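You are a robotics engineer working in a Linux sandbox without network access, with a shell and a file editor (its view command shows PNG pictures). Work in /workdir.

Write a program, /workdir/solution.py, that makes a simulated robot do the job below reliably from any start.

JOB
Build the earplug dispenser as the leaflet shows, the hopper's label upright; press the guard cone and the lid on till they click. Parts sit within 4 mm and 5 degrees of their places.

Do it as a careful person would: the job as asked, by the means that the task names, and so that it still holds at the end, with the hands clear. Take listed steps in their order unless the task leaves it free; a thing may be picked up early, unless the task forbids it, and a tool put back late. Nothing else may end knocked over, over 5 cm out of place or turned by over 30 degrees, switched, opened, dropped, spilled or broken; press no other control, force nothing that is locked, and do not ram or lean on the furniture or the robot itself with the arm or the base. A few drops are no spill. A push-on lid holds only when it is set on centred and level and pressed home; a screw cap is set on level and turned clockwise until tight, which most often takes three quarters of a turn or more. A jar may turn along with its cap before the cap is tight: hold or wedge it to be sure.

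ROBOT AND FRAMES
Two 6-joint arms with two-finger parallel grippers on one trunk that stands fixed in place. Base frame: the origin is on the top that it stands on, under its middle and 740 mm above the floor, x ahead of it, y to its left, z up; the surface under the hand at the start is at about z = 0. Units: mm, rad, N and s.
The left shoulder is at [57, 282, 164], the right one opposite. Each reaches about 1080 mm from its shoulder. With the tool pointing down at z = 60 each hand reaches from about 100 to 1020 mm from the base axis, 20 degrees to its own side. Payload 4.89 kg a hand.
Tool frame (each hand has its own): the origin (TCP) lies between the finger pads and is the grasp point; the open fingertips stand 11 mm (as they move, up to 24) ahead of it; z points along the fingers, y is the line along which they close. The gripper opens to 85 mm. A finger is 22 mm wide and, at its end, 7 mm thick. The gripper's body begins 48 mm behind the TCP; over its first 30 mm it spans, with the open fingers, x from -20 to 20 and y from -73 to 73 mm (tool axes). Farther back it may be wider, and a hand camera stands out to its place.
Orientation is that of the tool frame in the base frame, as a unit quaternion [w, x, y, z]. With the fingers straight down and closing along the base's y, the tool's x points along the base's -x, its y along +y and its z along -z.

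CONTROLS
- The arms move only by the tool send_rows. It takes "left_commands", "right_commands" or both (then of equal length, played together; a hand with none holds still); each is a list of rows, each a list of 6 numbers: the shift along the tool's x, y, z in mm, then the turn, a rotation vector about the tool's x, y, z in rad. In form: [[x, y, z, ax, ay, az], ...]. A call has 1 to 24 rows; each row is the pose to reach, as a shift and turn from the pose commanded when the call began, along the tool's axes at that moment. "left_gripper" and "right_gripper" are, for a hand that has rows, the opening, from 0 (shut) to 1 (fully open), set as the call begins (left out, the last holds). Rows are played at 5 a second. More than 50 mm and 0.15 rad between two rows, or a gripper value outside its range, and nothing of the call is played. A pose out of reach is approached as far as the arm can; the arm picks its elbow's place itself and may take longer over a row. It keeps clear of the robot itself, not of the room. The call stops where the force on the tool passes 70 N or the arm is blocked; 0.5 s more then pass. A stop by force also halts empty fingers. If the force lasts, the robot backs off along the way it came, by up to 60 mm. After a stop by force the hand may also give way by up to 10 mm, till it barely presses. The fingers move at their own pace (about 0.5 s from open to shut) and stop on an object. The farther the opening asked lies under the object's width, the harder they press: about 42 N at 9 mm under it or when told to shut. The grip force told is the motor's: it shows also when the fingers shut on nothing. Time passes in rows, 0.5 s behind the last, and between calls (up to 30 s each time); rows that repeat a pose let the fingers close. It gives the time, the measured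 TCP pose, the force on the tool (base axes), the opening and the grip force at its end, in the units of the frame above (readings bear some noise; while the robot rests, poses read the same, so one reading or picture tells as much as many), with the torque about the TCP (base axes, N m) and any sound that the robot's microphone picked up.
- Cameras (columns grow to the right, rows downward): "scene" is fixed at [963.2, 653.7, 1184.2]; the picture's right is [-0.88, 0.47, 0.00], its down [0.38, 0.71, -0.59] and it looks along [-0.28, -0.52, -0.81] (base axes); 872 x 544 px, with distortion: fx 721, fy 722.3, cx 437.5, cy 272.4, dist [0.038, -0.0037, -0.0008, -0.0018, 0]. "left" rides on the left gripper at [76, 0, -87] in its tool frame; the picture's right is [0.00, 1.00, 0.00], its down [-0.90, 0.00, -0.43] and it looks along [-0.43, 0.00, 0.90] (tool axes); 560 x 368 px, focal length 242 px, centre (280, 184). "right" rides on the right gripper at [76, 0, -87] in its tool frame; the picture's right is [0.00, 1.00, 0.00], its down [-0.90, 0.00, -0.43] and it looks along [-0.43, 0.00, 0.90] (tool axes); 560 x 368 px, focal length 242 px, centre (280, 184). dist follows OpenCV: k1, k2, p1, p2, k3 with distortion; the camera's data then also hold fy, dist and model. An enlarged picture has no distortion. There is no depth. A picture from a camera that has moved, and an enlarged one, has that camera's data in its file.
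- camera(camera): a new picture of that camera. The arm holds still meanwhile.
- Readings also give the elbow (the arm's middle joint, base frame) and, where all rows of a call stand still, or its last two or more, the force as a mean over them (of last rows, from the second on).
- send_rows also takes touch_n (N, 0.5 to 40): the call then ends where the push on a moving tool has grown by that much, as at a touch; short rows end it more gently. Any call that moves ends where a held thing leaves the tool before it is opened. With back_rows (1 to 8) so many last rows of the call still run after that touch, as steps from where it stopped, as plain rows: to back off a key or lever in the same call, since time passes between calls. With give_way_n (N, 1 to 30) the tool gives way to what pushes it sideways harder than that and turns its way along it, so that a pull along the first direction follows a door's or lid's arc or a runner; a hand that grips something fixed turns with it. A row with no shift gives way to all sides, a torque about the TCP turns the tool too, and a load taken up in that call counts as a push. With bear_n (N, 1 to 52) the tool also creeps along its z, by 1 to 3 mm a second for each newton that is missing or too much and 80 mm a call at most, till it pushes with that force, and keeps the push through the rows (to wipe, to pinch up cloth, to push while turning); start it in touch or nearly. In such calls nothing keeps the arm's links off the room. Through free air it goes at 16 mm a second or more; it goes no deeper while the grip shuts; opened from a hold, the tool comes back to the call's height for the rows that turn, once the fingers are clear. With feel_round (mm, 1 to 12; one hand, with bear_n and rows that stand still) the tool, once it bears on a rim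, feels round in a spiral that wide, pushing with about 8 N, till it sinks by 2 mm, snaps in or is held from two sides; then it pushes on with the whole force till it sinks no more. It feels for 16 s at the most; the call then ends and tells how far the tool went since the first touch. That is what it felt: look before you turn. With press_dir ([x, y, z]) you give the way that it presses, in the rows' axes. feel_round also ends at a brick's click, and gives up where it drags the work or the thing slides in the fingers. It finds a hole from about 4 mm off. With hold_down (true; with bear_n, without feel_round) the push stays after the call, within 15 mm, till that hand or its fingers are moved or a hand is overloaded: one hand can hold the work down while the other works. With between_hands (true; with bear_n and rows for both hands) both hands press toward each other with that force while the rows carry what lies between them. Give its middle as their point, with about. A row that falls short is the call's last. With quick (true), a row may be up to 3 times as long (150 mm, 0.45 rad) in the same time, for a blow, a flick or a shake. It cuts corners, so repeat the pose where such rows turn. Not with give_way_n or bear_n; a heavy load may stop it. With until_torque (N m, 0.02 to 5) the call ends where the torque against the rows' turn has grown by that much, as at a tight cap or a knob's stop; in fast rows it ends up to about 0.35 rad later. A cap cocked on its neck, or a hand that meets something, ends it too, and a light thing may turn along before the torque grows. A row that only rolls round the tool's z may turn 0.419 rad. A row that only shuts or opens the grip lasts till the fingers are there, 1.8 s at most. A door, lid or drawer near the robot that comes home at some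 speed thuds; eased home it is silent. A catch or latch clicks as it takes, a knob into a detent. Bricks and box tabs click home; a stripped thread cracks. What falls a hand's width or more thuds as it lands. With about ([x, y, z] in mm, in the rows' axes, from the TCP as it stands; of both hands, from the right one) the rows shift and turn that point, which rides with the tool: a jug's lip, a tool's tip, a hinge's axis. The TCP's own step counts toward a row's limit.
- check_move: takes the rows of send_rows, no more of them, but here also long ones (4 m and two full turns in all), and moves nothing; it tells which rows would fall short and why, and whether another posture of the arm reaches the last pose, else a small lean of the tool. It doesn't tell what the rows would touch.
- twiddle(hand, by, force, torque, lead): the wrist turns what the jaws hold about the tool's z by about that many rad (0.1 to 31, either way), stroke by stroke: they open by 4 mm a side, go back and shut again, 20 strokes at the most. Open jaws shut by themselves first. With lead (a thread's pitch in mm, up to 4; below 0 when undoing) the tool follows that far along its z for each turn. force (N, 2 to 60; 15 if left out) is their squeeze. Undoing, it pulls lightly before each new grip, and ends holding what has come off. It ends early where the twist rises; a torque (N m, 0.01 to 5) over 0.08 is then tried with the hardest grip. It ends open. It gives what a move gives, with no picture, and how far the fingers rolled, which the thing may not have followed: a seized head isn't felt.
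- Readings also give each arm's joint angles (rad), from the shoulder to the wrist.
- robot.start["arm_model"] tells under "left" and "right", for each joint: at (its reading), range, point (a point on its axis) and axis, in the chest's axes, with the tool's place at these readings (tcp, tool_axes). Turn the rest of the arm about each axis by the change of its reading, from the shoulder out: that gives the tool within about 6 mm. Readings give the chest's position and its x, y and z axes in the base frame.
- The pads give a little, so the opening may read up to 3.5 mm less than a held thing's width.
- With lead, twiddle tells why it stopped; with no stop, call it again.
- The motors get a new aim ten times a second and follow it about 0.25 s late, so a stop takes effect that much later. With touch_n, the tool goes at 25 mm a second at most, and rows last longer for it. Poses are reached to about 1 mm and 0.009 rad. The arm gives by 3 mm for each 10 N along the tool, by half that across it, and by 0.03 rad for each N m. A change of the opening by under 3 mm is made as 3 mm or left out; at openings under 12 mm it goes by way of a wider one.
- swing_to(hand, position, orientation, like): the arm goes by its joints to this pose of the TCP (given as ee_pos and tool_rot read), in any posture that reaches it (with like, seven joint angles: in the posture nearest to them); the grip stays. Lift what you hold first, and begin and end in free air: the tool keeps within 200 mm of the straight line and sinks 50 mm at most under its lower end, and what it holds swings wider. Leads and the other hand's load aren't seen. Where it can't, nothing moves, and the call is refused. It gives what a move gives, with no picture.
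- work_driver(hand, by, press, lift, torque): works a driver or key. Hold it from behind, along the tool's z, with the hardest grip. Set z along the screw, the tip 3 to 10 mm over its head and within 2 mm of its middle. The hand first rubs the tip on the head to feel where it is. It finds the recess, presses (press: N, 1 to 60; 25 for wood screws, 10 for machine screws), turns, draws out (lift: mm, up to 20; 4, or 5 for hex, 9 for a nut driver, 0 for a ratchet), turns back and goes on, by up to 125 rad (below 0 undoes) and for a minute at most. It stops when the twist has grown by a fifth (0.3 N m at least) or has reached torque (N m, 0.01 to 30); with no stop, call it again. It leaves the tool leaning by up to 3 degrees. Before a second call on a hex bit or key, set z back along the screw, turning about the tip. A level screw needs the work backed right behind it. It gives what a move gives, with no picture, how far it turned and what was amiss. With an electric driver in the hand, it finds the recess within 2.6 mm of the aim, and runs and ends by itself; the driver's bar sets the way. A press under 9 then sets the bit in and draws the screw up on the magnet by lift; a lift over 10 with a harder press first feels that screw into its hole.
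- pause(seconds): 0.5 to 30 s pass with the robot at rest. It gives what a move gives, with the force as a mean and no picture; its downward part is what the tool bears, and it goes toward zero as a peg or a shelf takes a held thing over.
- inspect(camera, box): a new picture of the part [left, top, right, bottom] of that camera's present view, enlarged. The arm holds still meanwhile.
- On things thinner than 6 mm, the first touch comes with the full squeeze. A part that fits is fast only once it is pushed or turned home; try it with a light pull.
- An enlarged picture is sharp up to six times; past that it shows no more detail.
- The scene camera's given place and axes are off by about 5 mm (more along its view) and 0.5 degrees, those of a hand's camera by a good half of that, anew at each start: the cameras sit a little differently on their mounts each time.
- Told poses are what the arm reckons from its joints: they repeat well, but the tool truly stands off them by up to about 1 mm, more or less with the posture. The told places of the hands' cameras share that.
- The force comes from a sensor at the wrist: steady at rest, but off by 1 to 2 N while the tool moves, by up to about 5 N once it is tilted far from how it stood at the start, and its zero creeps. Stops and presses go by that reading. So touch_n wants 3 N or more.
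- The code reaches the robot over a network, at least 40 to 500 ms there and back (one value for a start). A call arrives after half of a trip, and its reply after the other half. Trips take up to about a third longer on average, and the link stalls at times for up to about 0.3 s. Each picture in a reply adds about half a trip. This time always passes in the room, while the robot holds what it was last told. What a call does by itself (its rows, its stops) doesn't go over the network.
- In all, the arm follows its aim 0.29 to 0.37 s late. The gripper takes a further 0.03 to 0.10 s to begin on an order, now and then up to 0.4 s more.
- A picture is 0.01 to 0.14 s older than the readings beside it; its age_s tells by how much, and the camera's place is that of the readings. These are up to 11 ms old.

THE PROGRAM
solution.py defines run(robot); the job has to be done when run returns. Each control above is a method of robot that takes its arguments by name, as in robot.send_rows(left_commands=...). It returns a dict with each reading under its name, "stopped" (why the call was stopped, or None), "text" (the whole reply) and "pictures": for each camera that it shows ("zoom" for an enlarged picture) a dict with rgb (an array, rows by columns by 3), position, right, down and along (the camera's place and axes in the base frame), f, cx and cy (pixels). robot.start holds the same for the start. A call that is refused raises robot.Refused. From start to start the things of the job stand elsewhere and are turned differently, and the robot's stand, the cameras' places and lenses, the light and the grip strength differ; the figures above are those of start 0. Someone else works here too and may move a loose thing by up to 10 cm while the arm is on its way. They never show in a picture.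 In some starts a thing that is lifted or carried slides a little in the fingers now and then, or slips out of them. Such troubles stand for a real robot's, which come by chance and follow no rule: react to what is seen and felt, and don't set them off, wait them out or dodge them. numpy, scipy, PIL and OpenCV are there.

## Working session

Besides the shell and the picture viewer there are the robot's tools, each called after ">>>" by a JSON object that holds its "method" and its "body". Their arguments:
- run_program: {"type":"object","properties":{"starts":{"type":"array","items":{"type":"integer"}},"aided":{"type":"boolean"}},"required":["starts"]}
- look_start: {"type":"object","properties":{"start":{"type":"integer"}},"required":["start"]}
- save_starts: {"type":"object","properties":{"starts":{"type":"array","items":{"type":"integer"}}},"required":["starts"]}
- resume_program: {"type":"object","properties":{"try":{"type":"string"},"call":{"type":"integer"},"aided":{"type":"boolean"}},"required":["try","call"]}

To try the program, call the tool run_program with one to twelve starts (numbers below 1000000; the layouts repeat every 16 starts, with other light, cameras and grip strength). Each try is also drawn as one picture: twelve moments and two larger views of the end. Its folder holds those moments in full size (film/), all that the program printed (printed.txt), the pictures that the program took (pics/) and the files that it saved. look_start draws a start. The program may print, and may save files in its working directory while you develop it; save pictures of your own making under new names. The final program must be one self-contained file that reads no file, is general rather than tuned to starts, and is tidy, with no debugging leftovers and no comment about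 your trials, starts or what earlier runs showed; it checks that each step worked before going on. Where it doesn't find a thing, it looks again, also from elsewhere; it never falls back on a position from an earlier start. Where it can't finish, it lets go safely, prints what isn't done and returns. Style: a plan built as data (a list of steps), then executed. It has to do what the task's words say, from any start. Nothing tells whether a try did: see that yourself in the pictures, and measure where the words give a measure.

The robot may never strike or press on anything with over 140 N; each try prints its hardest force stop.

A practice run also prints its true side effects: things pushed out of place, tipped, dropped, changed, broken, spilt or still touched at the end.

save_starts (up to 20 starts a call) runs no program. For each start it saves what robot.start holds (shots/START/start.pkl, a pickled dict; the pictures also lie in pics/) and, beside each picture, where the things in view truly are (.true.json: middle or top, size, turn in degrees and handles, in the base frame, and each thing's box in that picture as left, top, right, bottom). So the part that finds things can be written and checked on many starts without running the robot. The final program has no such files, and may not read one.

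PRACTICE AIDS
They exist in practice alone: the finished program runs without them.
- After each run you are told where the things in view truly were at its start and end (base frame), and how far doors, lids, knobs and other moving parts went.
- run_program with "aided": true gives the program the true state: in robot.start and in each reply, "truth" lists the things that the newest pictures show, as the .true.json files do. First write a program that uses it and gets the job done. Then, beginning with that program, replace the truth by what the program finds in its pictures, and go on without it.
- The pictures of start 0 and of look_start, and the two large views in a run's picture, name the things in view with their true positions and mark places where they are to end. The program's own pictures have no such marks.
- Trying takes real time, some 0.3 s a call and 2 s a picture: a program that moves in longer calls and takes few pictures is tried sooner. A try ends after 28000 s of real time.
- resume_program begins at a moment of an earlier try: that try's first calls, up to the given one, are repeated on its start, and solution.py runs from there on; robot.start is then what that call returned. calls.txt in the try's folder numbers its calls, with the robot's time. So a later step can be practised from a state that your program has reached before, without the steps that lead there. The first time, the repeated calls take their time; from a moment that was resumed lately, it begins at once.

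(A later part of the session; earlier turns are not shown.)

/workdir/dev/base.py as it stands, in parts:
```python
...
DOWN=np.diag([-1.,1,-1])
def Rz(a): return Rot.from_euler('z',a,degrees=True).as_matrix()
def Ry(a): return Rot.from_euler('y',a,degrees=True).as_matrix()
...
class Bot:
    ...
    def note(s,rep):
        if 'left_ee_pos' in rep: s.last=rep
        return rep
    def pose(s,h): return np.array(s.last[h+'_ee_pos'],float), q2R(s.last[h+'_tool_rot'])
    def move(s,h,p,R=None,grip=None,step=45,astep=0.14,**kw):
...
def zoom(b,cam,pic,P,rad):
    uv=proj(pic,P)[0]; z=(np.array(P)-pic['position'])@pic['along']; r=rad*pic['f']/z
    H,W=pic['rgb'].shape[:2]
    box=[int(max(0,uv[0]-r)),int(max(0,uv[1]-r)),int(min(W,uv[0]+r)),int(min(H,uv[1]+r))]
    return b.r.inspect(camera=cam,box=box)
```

View /workdir/runs/002_start0/film.png

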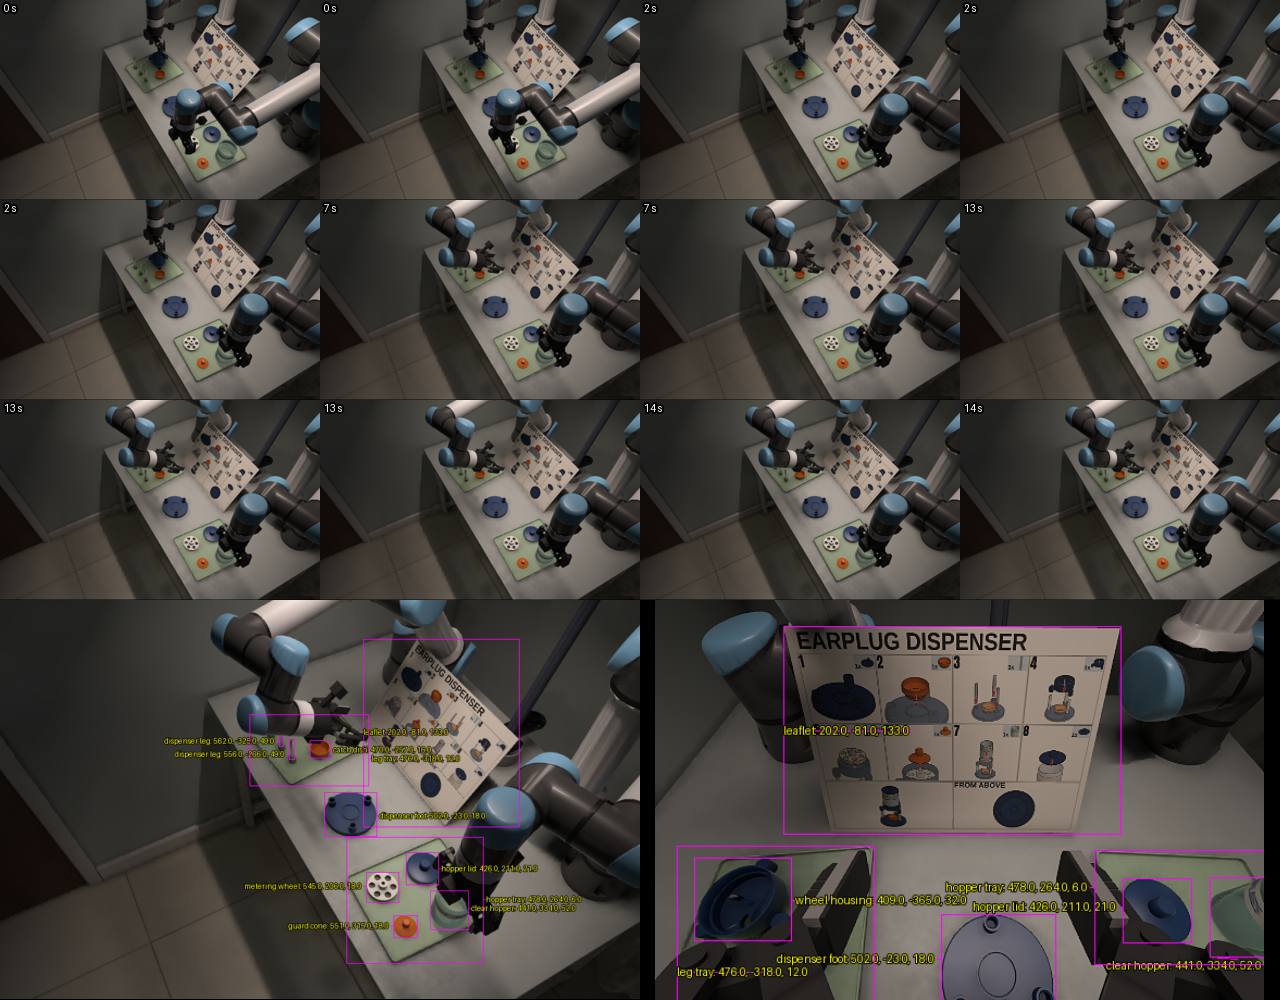

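```bash
cd /workdir; python3 -c "
from PIL import Image
import glob
fs=sorted(glob.glob('runs/002_start0/pics/0*_zoom.png'))[1:]
print([Image.open(f).size for f in fs])
W=Image.new('RGB',(4*480,3*480))
for i,f in enumerate(fs):
    im=Image.open(f); im=im.resize((480,int(480*im.size[1]/im.size[0])),Image.LANCZOS); W.paste(im,((i%4)*480,(i//4)*480))
W=W.point(lambda v:int(255*(v/255)**0.7))
W.save('view/leaf.png')
"
```

```text
[(560, 368), (560, 368), (560, 368), (560, 368), (560, 368), (560, 368), (560, 368), (560, 368), (560, 368), (560, 368), (560, 368), (560, 368)]
```

View /workdir/view/leaf.png

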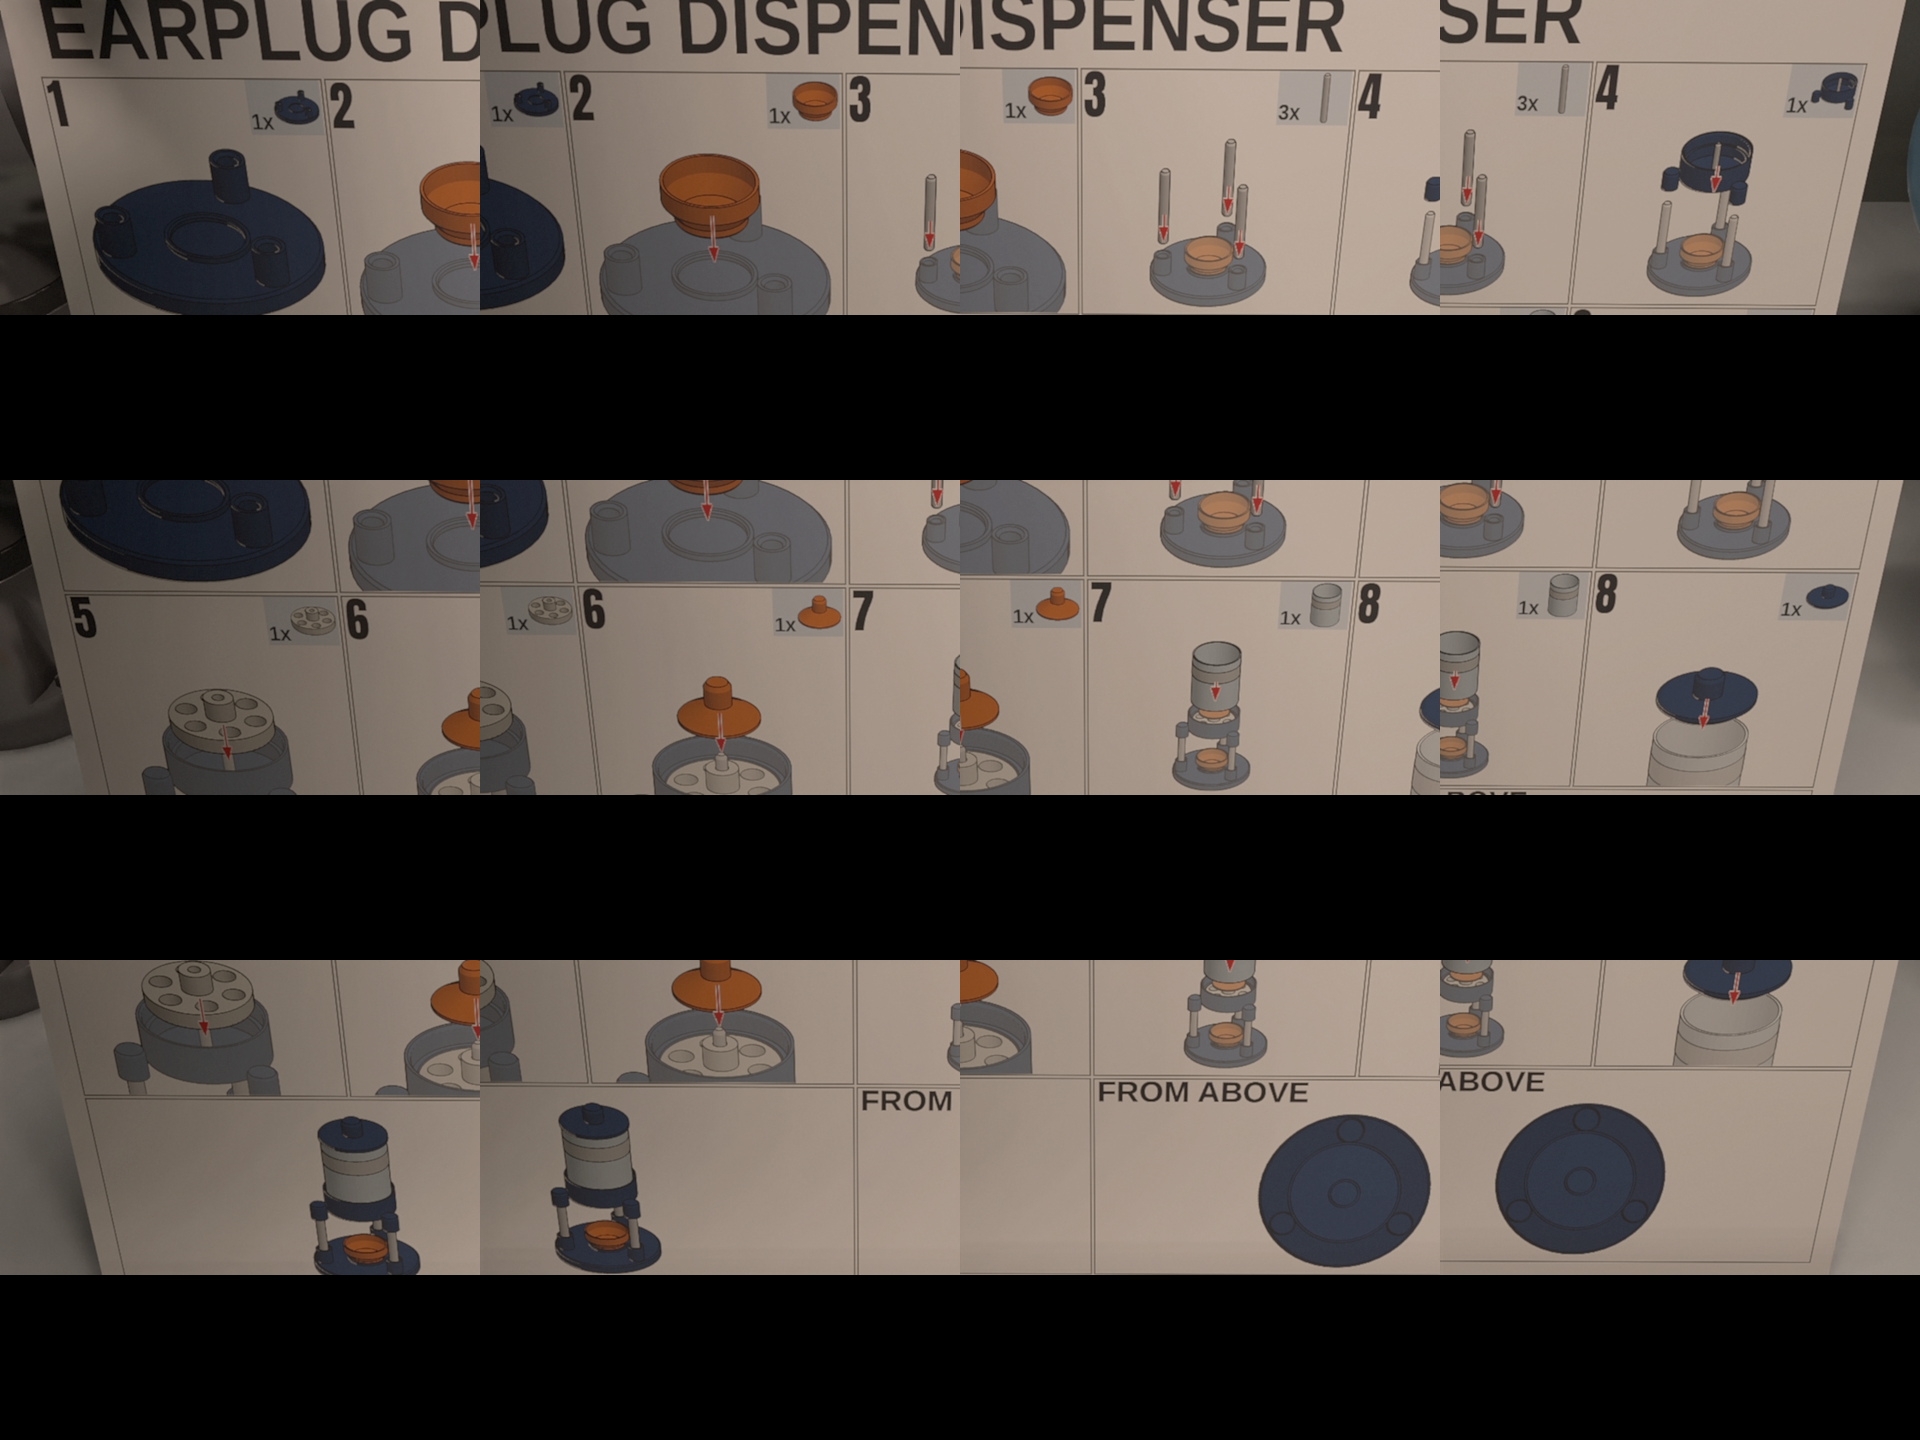

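```bash
cd /workdir; grep -ho '"name": "[a-z ]*"\|"tilt": [0-9.]*' shots/*/pics/000_scene.true.json | paste - - | sort | uniq -c; cat dev/base.py > solution.py; cat >> solution.py <<'EOF'
CAMP=np.array([76,0,-87.]); CA=np.array([-0.43,0,0.903])
def view(b,h,P,R,dist,rad):
    P=np.array(P,float)
    p=P-R@(CAMP+CA*dist)
    rep=b.move(h,p,R); b.note(b.r.pause(seconds=0.5))
    if 'leant' in rep['text'] or rep['stopped']: print(rep['text'])
    pic=b.r.camera(camera=h)['pictures'][h]
    zoom(b,h,pic,P,rad)
def run(robot):
    b=Bot(robot)
    tr=robot.start['truth']; tr=tr['things'] if isinstance(tr,dict) else tr
    T={t['name']:t for t in tr}
    b.move('left',[560,420,330],DOWN)
    for n,rad in (('dispenser foot',75),('catch dish',35),('wheel housing',65),('dispenser leg',55)):
        for R in (Ry(25.5)@DOWN,Ry(-30)@DOWN):
            view(b,'right',T[n]['centre'],R,250,rad)
    b.move('right',[520,-400,330],DOWN)
    for n,rad in (('metering wheel',42),('guard cone',32),('hopper lid',50),('clear hopper',65)):
        for R in (Ry(25.5)@DOWN,Ry(-30)@DOWN):
            view(b,'left',T[n]['centre'],R,270,rad)
EOF
```

```text
     16 "name": "catch dish"	"tilt": 0
     16 "name": "clear hopper"	"tilt": 0
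     16 "name": "dispenser foot"	"tilt": 0
     48 "name": "dispenser leg"	"tilt": 0
     16 "name": "guard cone"	"tilt": 0
     16 "name": "hopper lid"	"tilt": 0
     16 "name": "hopper tray"	"tilt": 0
     13 "name": "leaflet"	"tilt": 0
     16 "name": "leg tray"	"tilt": 0
     16 "name": "metering wheel"	"tilt": 0
     16 "name": "wheel housing"	"tilt": 0
```

>>> {"method": "run_program", "body": {"starts": [9], "aided": true}}

```text
start 9: the program ran to its end; ended at 77 s after 66 calls; force stops 0; side effects: none; picture: runs/003_start9/film.png
truly, at the start (base frame, mm): dispenser foot middle [608.0, -22.0, 18.0], turned -166.0 degrees; dispenser leg middle [634.0, -381.0, 49.0], turned 94.0 degrees; dispenser leg middle [630.0, -321.0, 49.0], turned 94.0 degrees; dispenser leg middle [626.0, -262.0, 49.0], turned 94.0 degrees; catch dish middle [540.0, -251.0, 16.0], turned 94.0 degrees; wheel housing middle [477.0, -357.0, 32.0], turned 94.0 degrees; metering wheel middle [584.0, 175.0, 18.0], turned 83.0 degrees; clear hopper middle [462.0, 298.0, 52.0], turned 83.0 degrees; guard cone middle [568.0, 302.0, 18.0], turned 119.0 degrees; hopper lid middle [464.0, 189.0, 21.0], turned 83.0 degrees; hopper tray middle [521.0, 238.0, 6.0], turned 83.0 degrees; leg tray middle [545.0, -312.0, 12.0], turned 94.0 degrees; leaflet middle [215.0, -15.0, 133.0], turned 98.0 degrees
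truly, at the end (base frame, mm): dispenser foot middle [608.0, -22.0, 18.0], turned -166.0 degrees; dispenser leg middle [634.0, -381.0, 49.0], turned 94.0 degrees; dispenser leg middle [630.0, -321.0, 49.0], turned 94.0 degrees; dispenser leg middle [626.0, -262.0, 49.0], turned 94.0 degrees; catch dish middle [540.0, -251.0, 16.0], turned 94.0 degrees; wheel housing middle [477.0, -357.0, 32.0], turned 94.0 degrees; metering wheel middle [584.0, 175.0, 18.0], turned 83.0 degrees; clear hopper middle [462.0, 298.0, 52.0], turned 83.0 degrees; guard cone middle [568.0, 302.0, 18.0], turned 119.0 degrees; hopper lid middle [464.0, 189.0, 21.0], turned 83.0 degrees; hopper tray middle [521.0, 238.0, 6.0], turned 83.0 degrees; leg tray middle [545.0, -312.0, 12.0], turned 94.0 degrees; leaflet middle [215.0, -15.0, 133.0], turned 98.0 degrees
clock: 74.7
left_ee_pos: [369.8, 297.9, 168.3]
left_tool_rot: [0.222, 0.0, 0.975, -0.001]
left_contact_force: [-0.2, -1.0, -0.4]
left_torque: [0.12, -0.08, 0.05]
left_opening: 85.3
left_grip_force: 0.2
left_joint angles: [-0.061, -0.625, 0.0, 2.632, 2.456, 1.541, -0.056]
left_elbow: [-187.9, 398.1, 509.0]
right_ee_pos: [519.6, -400.4, 330.2]
right_tool_rot: [0.003, -0.002, 1.0, 0.0]
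right_contact_force: [0.1, 0.1, 0.4]
right_torque: [-0.01, 0.0, -0.04]
right_opening: 85.3
right_grip_force: 0.1
right_joint angles: [-0.255, -0.126, 0.0, 1.731, 1.611, 1.569, -0.257]
right_elbow: [9.9, -400.1, 585.9]
left joints allow a turn about the tool's z of: [2.967, -2.967]
the left forearm leant on something, up to 154 N
chest position: [-0.0, 0.2, 164.0]
chest axes: [[1.0, 0.0001, 0.0], [-0.0001, 1.0, 0.0], [0.0, 0.0, 1.0]]
hardest press of base, trunk or arm so far: 149 N
stops so far: 1
stopped in row 7 (left hand): the arm was blocked (forearm on something outside); the commanded pose is now the measured one
```

```bash
cd /workdir; cat > dev/mont.py <<'EOF'
import sys
from PIL import Image, ImageDraw
def mont(fs,out,cols=3,w=560,gamma=0.6):
    ims=[Image.open(f).convert('RGB') for f in fs]
    ims=[im.resize((w,int(w*im.size[1]/im.size[0])),Image.LANCZOS) for im in ims]
    h=max(im.size[1] for im in ims); rows=(len(ims)+cols-1)//cols
    W=Image.new('RGB',(cols*w,rows*h))
    for i,im in enumerate(ims):
        im=im.point(lambda v:int(255*(v/255)**gamma)); ImageDraw.Draw(im).text((3,3),fs[i].split('/')[-1],fill=(255,255,0)); W.paste(im,((i%cols)*w,(i//cols)*h))
    W.save(out)
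if __name__=='__main__':
    mont(sys.argv[4:],sys.argv[1],int(sys.argv[2]),int(sys.argv[3]))
EOF
fs=(runs/003_start9/pics/*zoom.png); python3 dev/mont.py view/a.png 2 800 ${fs[@]:0:8};  python3 dev/mont.py view/b.png 2 800 ${fs[@]:8:8}
```

```text
(no output)
```

View /workdir/view/a.png

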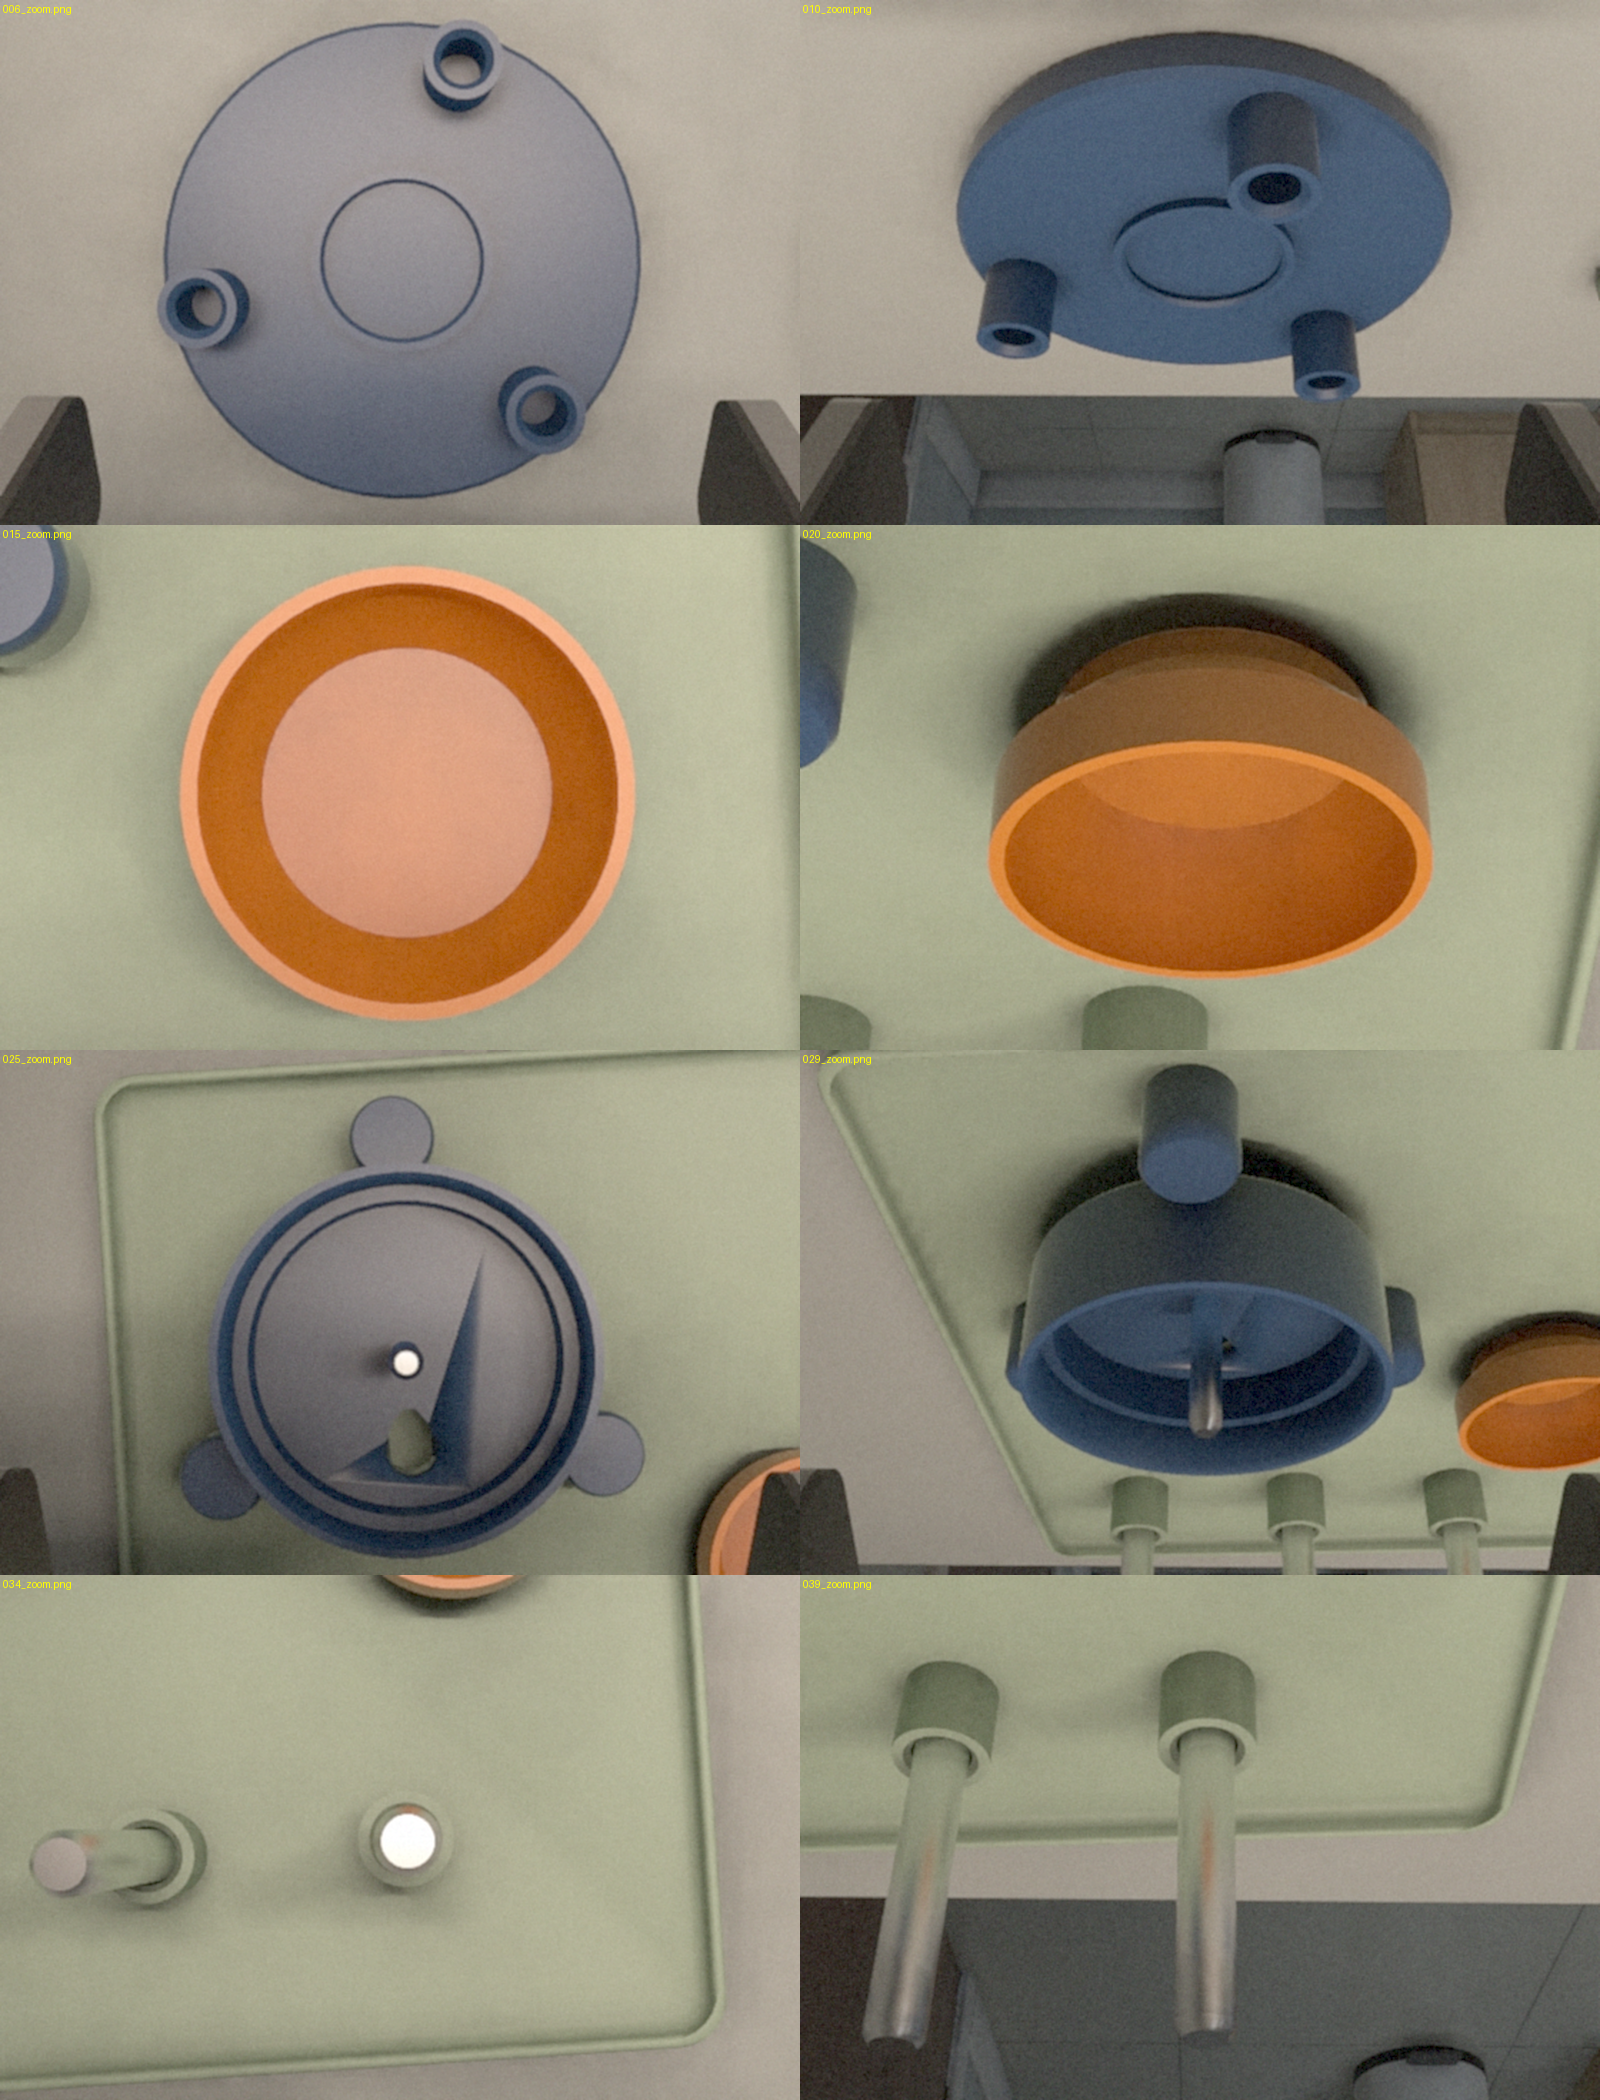

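View /workdir/view/b.png

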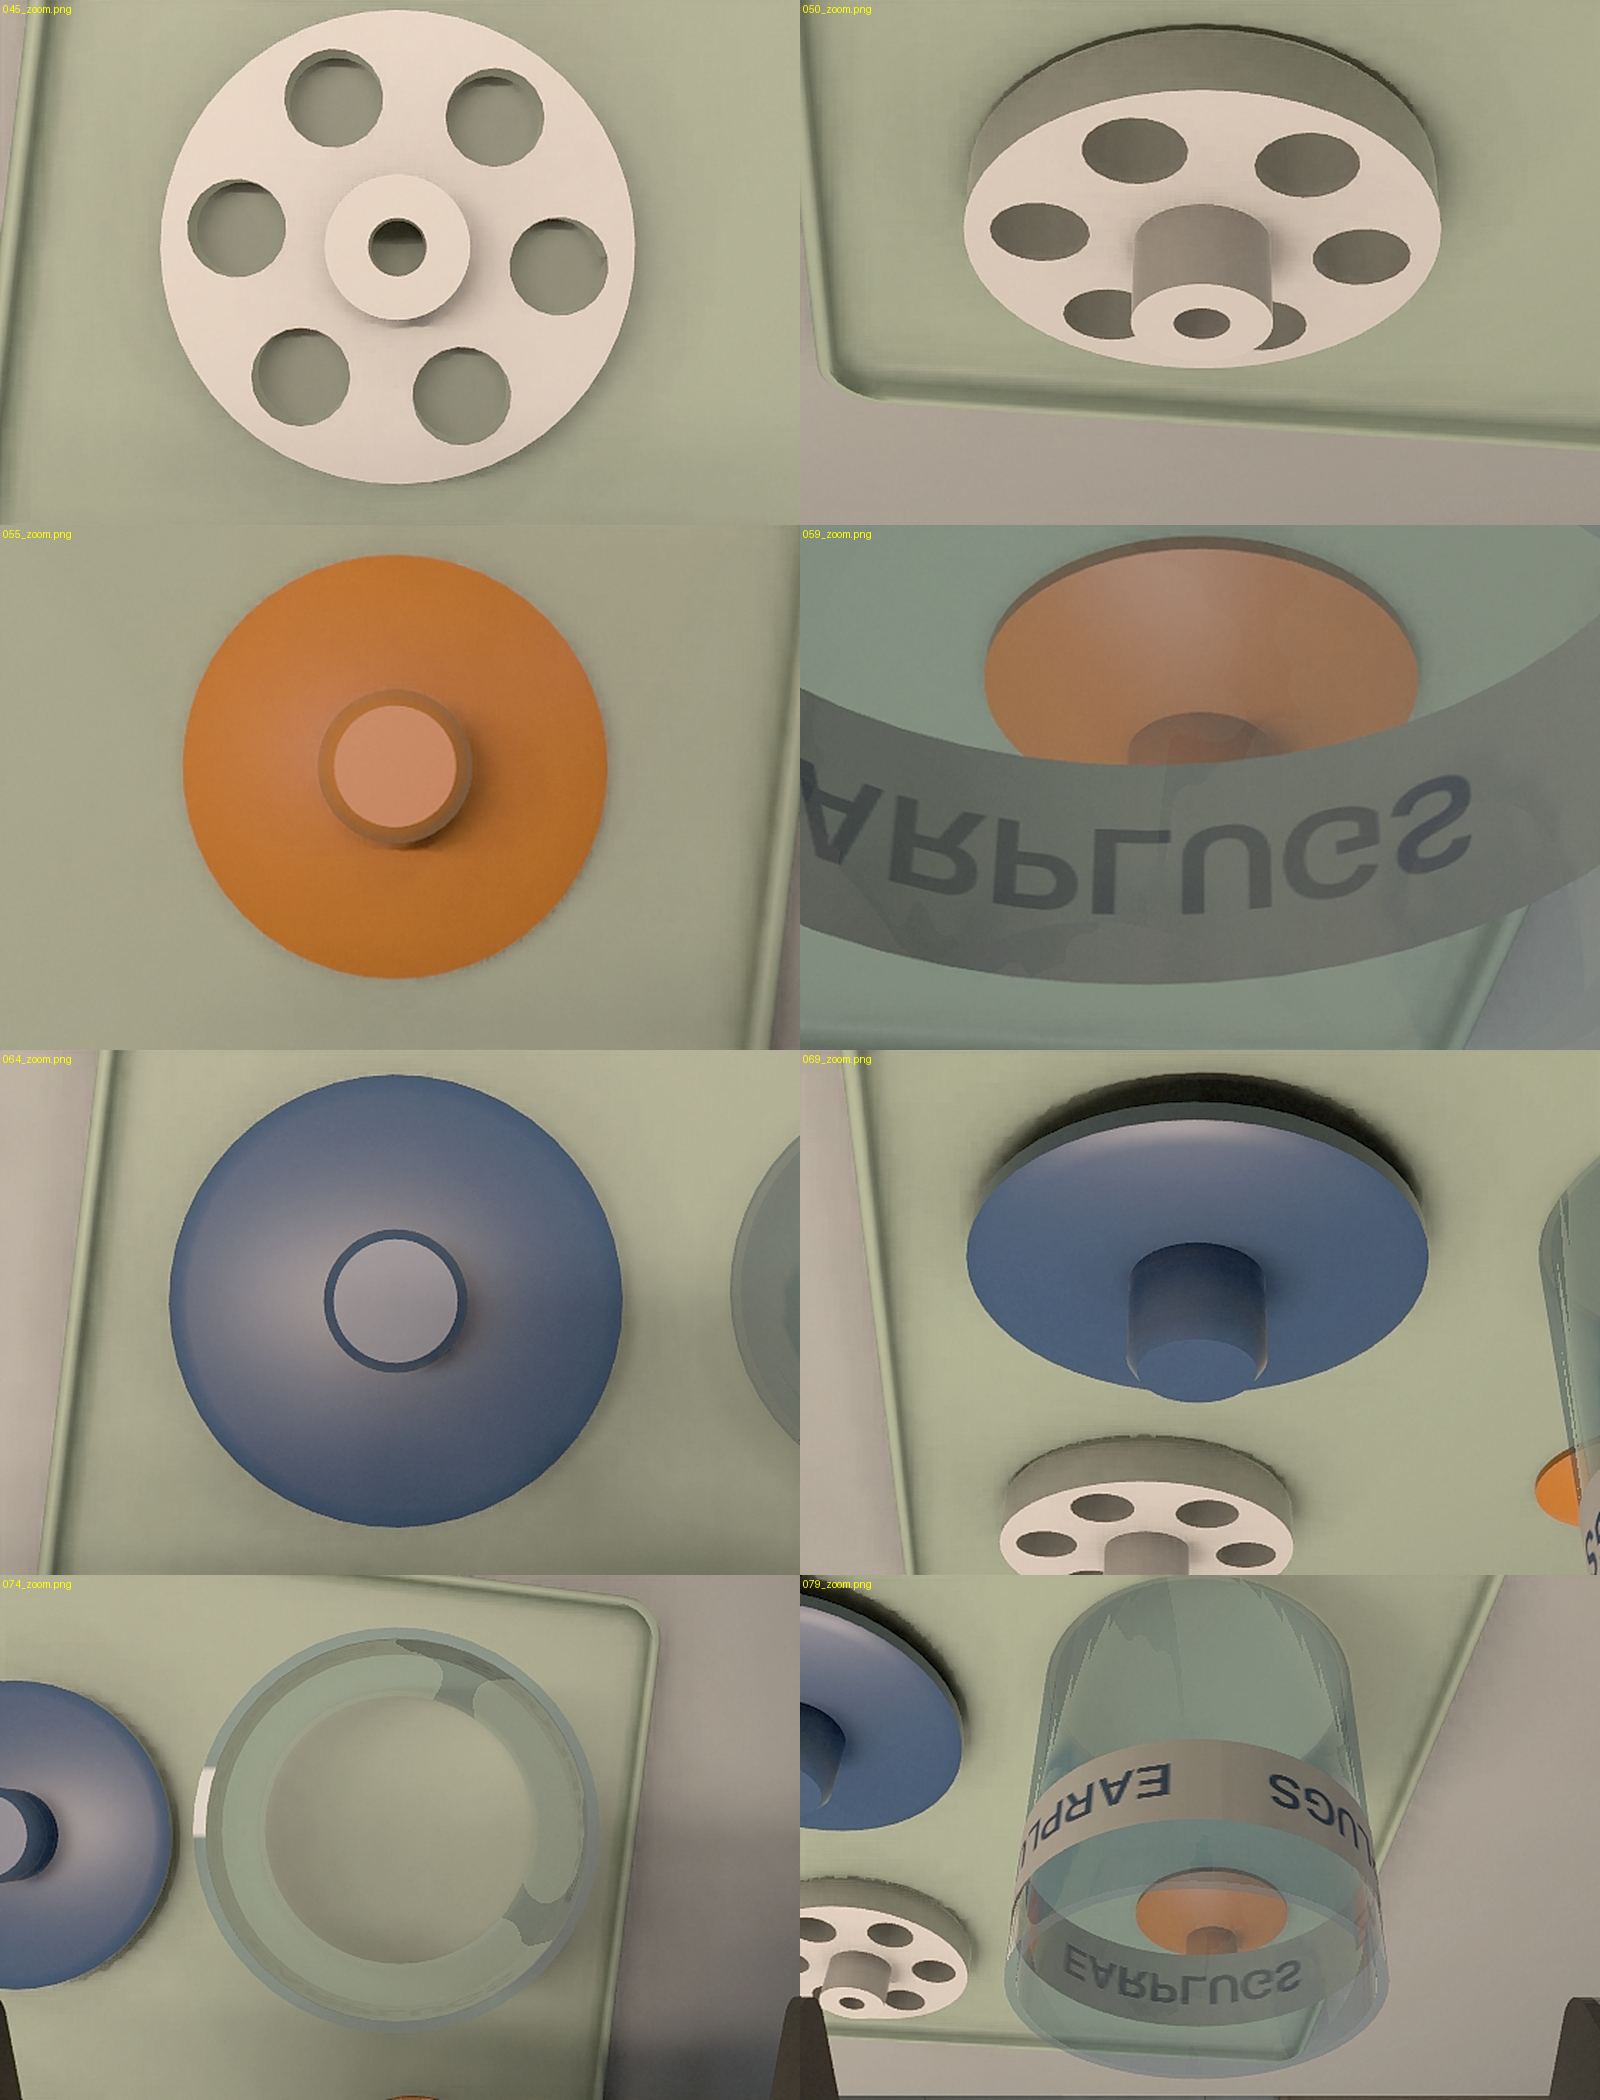

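```bash
cd /workdir; python3 -c "
import pickle, json, numpy as np
from PIL import Image
W=Image.new('RGB',(8*220,2*260))
for i in range(16):
    im=Image.fromarray(pickle.load(open(f'shots/{i}/start.pkl','rb'))['pictures']['scene']['rgb'])
    t=[t for t in json.load(open(f'shots/{i}/pics/000_scene.true.json'))['things'] if t['name']=='clear hopper'][0]
    l,tp,r,b=t['box']; W.paste(im.crop((l-5,tp-5,r+5,b+5)).resize((220,260),Image.LANCZOS),((i%8)*220,(i//8)*260))
W.point(lambda v:int(255*(v/255)**0.7)).save('view/a.png')
"
```

```text
(no output)
```

View /workdir/view/a.png

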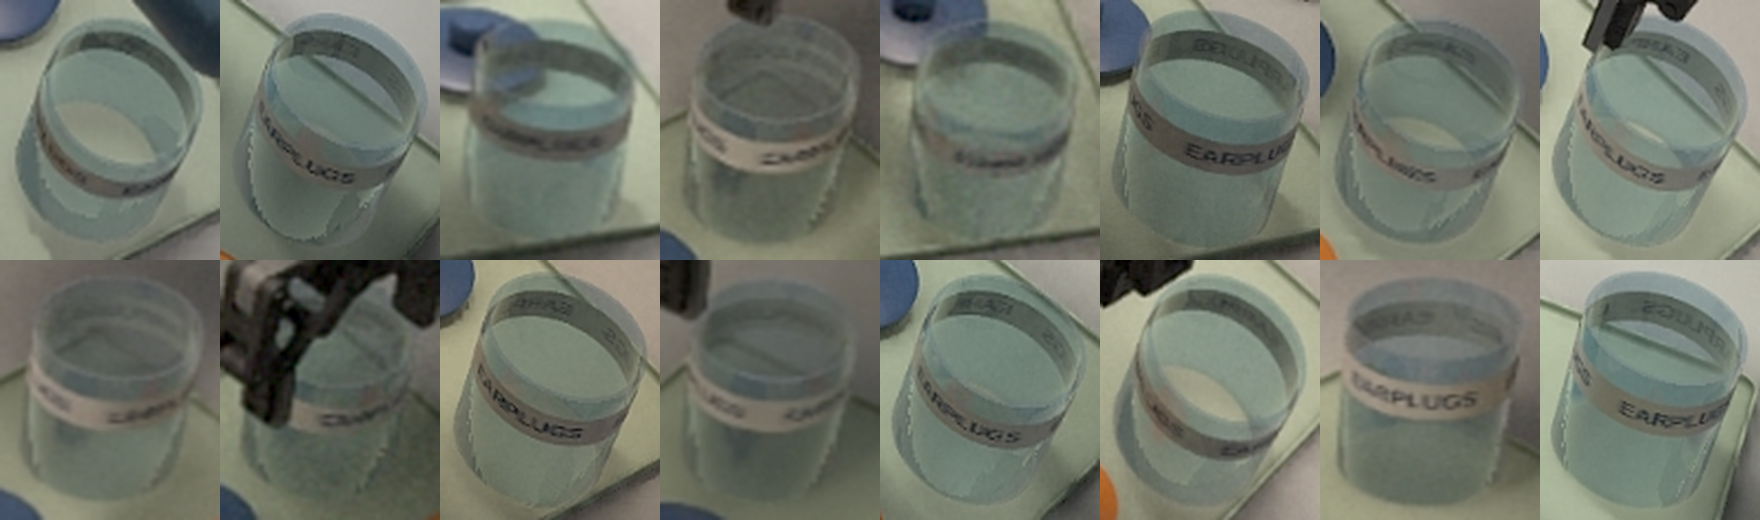

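>>> {"method": "look_start", "body": {"start": 9}}

```text
clock: 0.0
left_ee_pos: [574.2, 163.7, 268.6]
left_tool_rot: [-0.001, 0.0, 1.0, 0.0]
left_contact_force: [0.0, 0.0, 0.0]
left_torque: [0.0, 0.0, 0.0]
left_opening: 85.3
left_grip_force: 0.1
left_joint angles: [0.227, 0.175, 0.0, 1.581, 1.754, 1.571, 0.227]
left_elbow: [130.1, 397.0, 583.0]
right_ee_pos: [516.6, -218.9, 345.4]
right_tool_rot: [0.001, 0.001, 1.0, 0.0]
right_contact_force: [0.0, 0.0, 0.0]
right_torque: [0.0, 0.0, 0.0]
right_opening: 85.3
right_grip_force: 0.1
right_joint angles: [0.143, -0.026, 0.0, 1.602, 1.576, 1.571, 0.145]
right_elbow: [47.9, -415.0, 589.3]
chest position: [0.1, 0.2, 164.0]
chest axes: [[1.0, 0.0, 0.0], [0.0, 1.0, 0.0], [0.0, 0.0, 1.0]]
pictures: runs/004_start9/pics/000_scene.png, runs/004_start9/pics/000_right.png, runs/004_start9/pics/000_left.png
```

```bash
cd /workdir; cat dev/base.py > solution.py; cat >> solution.py <<'EOF'
CAMP=np.array([76,0,-87.]); CA=np.array([-0.43,0,0.903])
def view(b,h,P,R,dist,rad):
    P=np.array(P,float)
    p=P-R@(CAMP+CA*dist)
    rep=b.move(h,p,R); b.note(b.r.pause(seconds=0.5))
    if 'leant' in rep['text'] or rep['stopped']: print(rep['text'])
    p,R=b.pose(h)
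    pic=dict(position=p+R@CAMP,along=R@CA,right=R[:,1],down=R@np.array([-.903,0,-.43]),f=241.6,cx=280,cy=184,rgb=np.zeros((368,560)))
    z=zoom(b,h,pic,P,rad)['pictures']['zoom']
    return dict(pic=z,p=p,R=R,hand=h)
def run(robot):
    b=Bot(robot)
    tr=robot.start['truth']; tr=tr['things'] if isinstance(tr,dict) else tr
    T={t['name']:t for t in tr}
    D={}
    b.move('left',[560,420,330],DOWN)
    Rs=[Rz(a)@Ry(t)@DOWN for a,t in ((0,15),(0,-15),(70,0),(140,0),(-70,0),(-140,0))]
    for n,rad,d in (('dispenser foot',80,260),('catch dish',35,260),('wheel housing',72,260),('dispenser leg',55,260)):
        D[n]=[view(b,'right',T[n]['centre'],R,d,rad) for R in Rs]
        b.move('right',b.pose('right')[0],DOWN)
    b.move('right',[520,-400,330],DOWN)
    for n,rad in (('dispenser foot',80),('metering wheel',42),('guard cone',32),('hopper lid',50),('clear hopper',65)):
        D[n]=D.get(n,[])+[view(b,'left',T[n]['centre'],R,270,rad) for R in Rs]
        b.move('left',b.pose('left')[0],DOWN)
    pickle.dump((D,T),open('views.pkl','wb'))
EOF
```

```text
(no output)
```

>>> {"method": "run_program", "body": {"starts": [14], "aided": true}}

```text
start 14: the program ran to its end; ended at 284 s after 173 calls; force stops 0; side effects: none; picture: runs/005_start14/film.png
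truly, at the start (base frame, mm): dispenser foot middle [513.0, -45.0, 18.0], turned -147.0 degrees; dispenser leg middle [651.0, -380.0, 49.0], turned 90.0 degrees; dispenser leg middle [652.0, -320.0, 49.0], turned 90.0 degrees; dispenser leg middle [652.0, -260.0, 49.0], turned 90.0 degrees; catch dish middle [567.0, -243.0, 16.0], turned 90.0 degrees; wheel housing middle [496.0, -344.0, 32.0], turned 90.0 degrees; metering wheel middle [593.0, 181.0, 18.0], turned 89.0 degrees; clear hopper middle [477.0, 310.0, 52.0], turned -92.0 degrees; guard cone middle [595.0, 291.0, 18.0], turned 89.0 degrees; hopper lid middle [473.0, 183.0, 21.0], turned 89.0 degrees; leg tray middle [567.0, -305.0, 12.0], turned 90.0 degrees; hopper tray middle [524.0, 238.0, 6.0], turned 89.0 degrees
truly, at the end (base frame, mm): dispenser foot middle [513.0, -45.0, 18.0], turned -147.0 degrees; dispenser leg middle [651.0, -380.0, 49.0], turned 90.0 degrees; dispenser leg middle [652.0, -320.0, 49.0], turned 90.0 degrees; dispenser leg middle [652.0, -260.0, 49.0], turned 90.0 degrees; catch dish middle [567.0, -243.0, 16.0], turned 90.0 degrees; wheel housing middle [496.0, -344.0, 32.0], turned 90.0 degrees; metering wheel middle [593.0, 181.0, 18.0], turned 89.0 degrees; clear hopper middle [477.0, 310.0, 52.0], turned -92.0 degrees; guard cone middle [595.0, 291.0, 18.0], turned 89.0 degrees; hopper lid middle [473.0, 183.0, 21.0], turned 89.0 degrees; hopper tray middle [524.0, 238.0, 6.0], turned 89.0 degrees; leg tray middle [567.0, -305.0, 12.0], turned 90.0 degrees; leaflet middle [237.0, -30.0, 133.0], turned 97.0 degrees
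```

```bash
cd /workdir; ls runs/005_start14; cat > dev/v1.py <<'EOF'
import pickle, numpy as np, glob
from scipy.spatial.transform import Rotation as Rot
D,T=pickle.load(open('runs/005_start14/views.pkl','rb'))
for h,n,sl in (('right','catch dish',slice(0,6)),('left','guard cone',slice(0,6))):
  for v in D[n][sl]:
    p=v['pic']; C=np.c_[p['right'],p['down'],p['along']]
    print(h,np.round(v['R'].T@(p['position']-v['p']),2), np.round((v['R'].T@C).T.ravel(),4), p['f'],p['cx'],p['cy'])
EOF
python3 dev/v1.py; fs=(runs/005_start14/pics/*zoom.png); python3 dev/mont.py view/a.png 6 320 ${fs[@]}
```

```text
calls.txt
film
film.png
pics
printed.txt
solution.py
views.pkl
right [ 76.32  -0.22 -86.93] [-1.000e-03  1.000e+00 -1.000e-03 -9.026e-01 -1.200e-03 -4.304e-01
 -4.305e-01  4.000e-04  9.026e-01] 1389.0 -789.5 201.2
right [ 76.45   0.23 -87.01] [-2.000e-04  1.000e+00  5.000e-04 -9.024e-01  1.000e-04 -4.310e-01
 -4.309e-01 -5.000e-04  9.024e-01] 1411.1 -791.9 198.6
right [ 76.66   0.3  -86.76] [-2.600e-03  1.000e+00 -3.000e-04 -9.025e-01 -2.400e-03 -4.306e-01
 -4.306e-01 -8.000e-04  9.025e-01] 1367.7 282.8 181.2
right [ 76.36  -0.29 -86.79] [-1.200e-03  1.000e+00 -3.000e-04 -9.025e-01 -1.300e-03 -4.307e-01
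 -4.307e-01 -2.000e-04  9.025e-01] 1367.7 282.8 186.8
right [ 76.3    0.34 -86.8 ] [-1.8000e-03  1.0001e+00 -4.0000e-04 -9.0240e-01 -1.8000e-03 -4.3090e-01
 -4.3100e-01 -4.0000e-04  9.0240e-01] 1307.3 317.9 276.0
right [ 7.64e+01  4.00e-02 -8.73e+01] [-1.7000e-03  1.0001e+00 -6.0000e-04 -9.0240e-01 -1.8000e-03 -4.3070e-01
 -4.3080e-01 -2.0000e-04  9.0250e-01] 1326.8 313.0 274.6
left [ 7.555e+01  5.000e-02 -8.697e+01] [-0.0024  1.      0.0012 -0.903  -0.0017 -0.4298 -0.4298 -0.002   0.903 ] 1559.6 286.5 187.2
left [ 75.53  -0.18 -87.  ] [-1.100e-03  1.000e+00  6.000e-04 -9.035e-01 -8.000e-04 -4.288e-01
 -4.288e-01 -1.000e-03  9.035e-01] 1559.6 280.0 187.2
left [ 76.14  -0.92 -87.03] [-5.000e-04  1.000e+00 -1.000e-04 -9.033e-01 -5.000e-04 -4.291e-01
 -4.290e-01  0.000e+00  9.033e-01] 1559.6 283.2 193.7
left [ 77.02  -0.45 -87.14] [ 2.000e-04  1.000e+00  5.000e-04 -9.023e-01  3.000e-04 -4.309e-01
 -4.308e-01 -4.000e-04  9.025e-01] 1559.6 292.9 187.2
left [ 7.717e+01  1.000e-02 -8.688e+01] [ 4.000e-04  1.000e+00  8.000e-04 -9.028e-01  6.000e-04 -4.301e-01
 -4.301e-01 -5.000e-04  9.027e-01] 1506.7 333.0 286.9
left [ 76.98   0.13 -86.77] [ 5.000e-04  1.000e+00  7.000e-04 -9.029e-01  7.000e-04 -4.299e-01
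 -4.299e-01 -3.000e-04  9.028e-01] 1481.6 332.1 282.1
```

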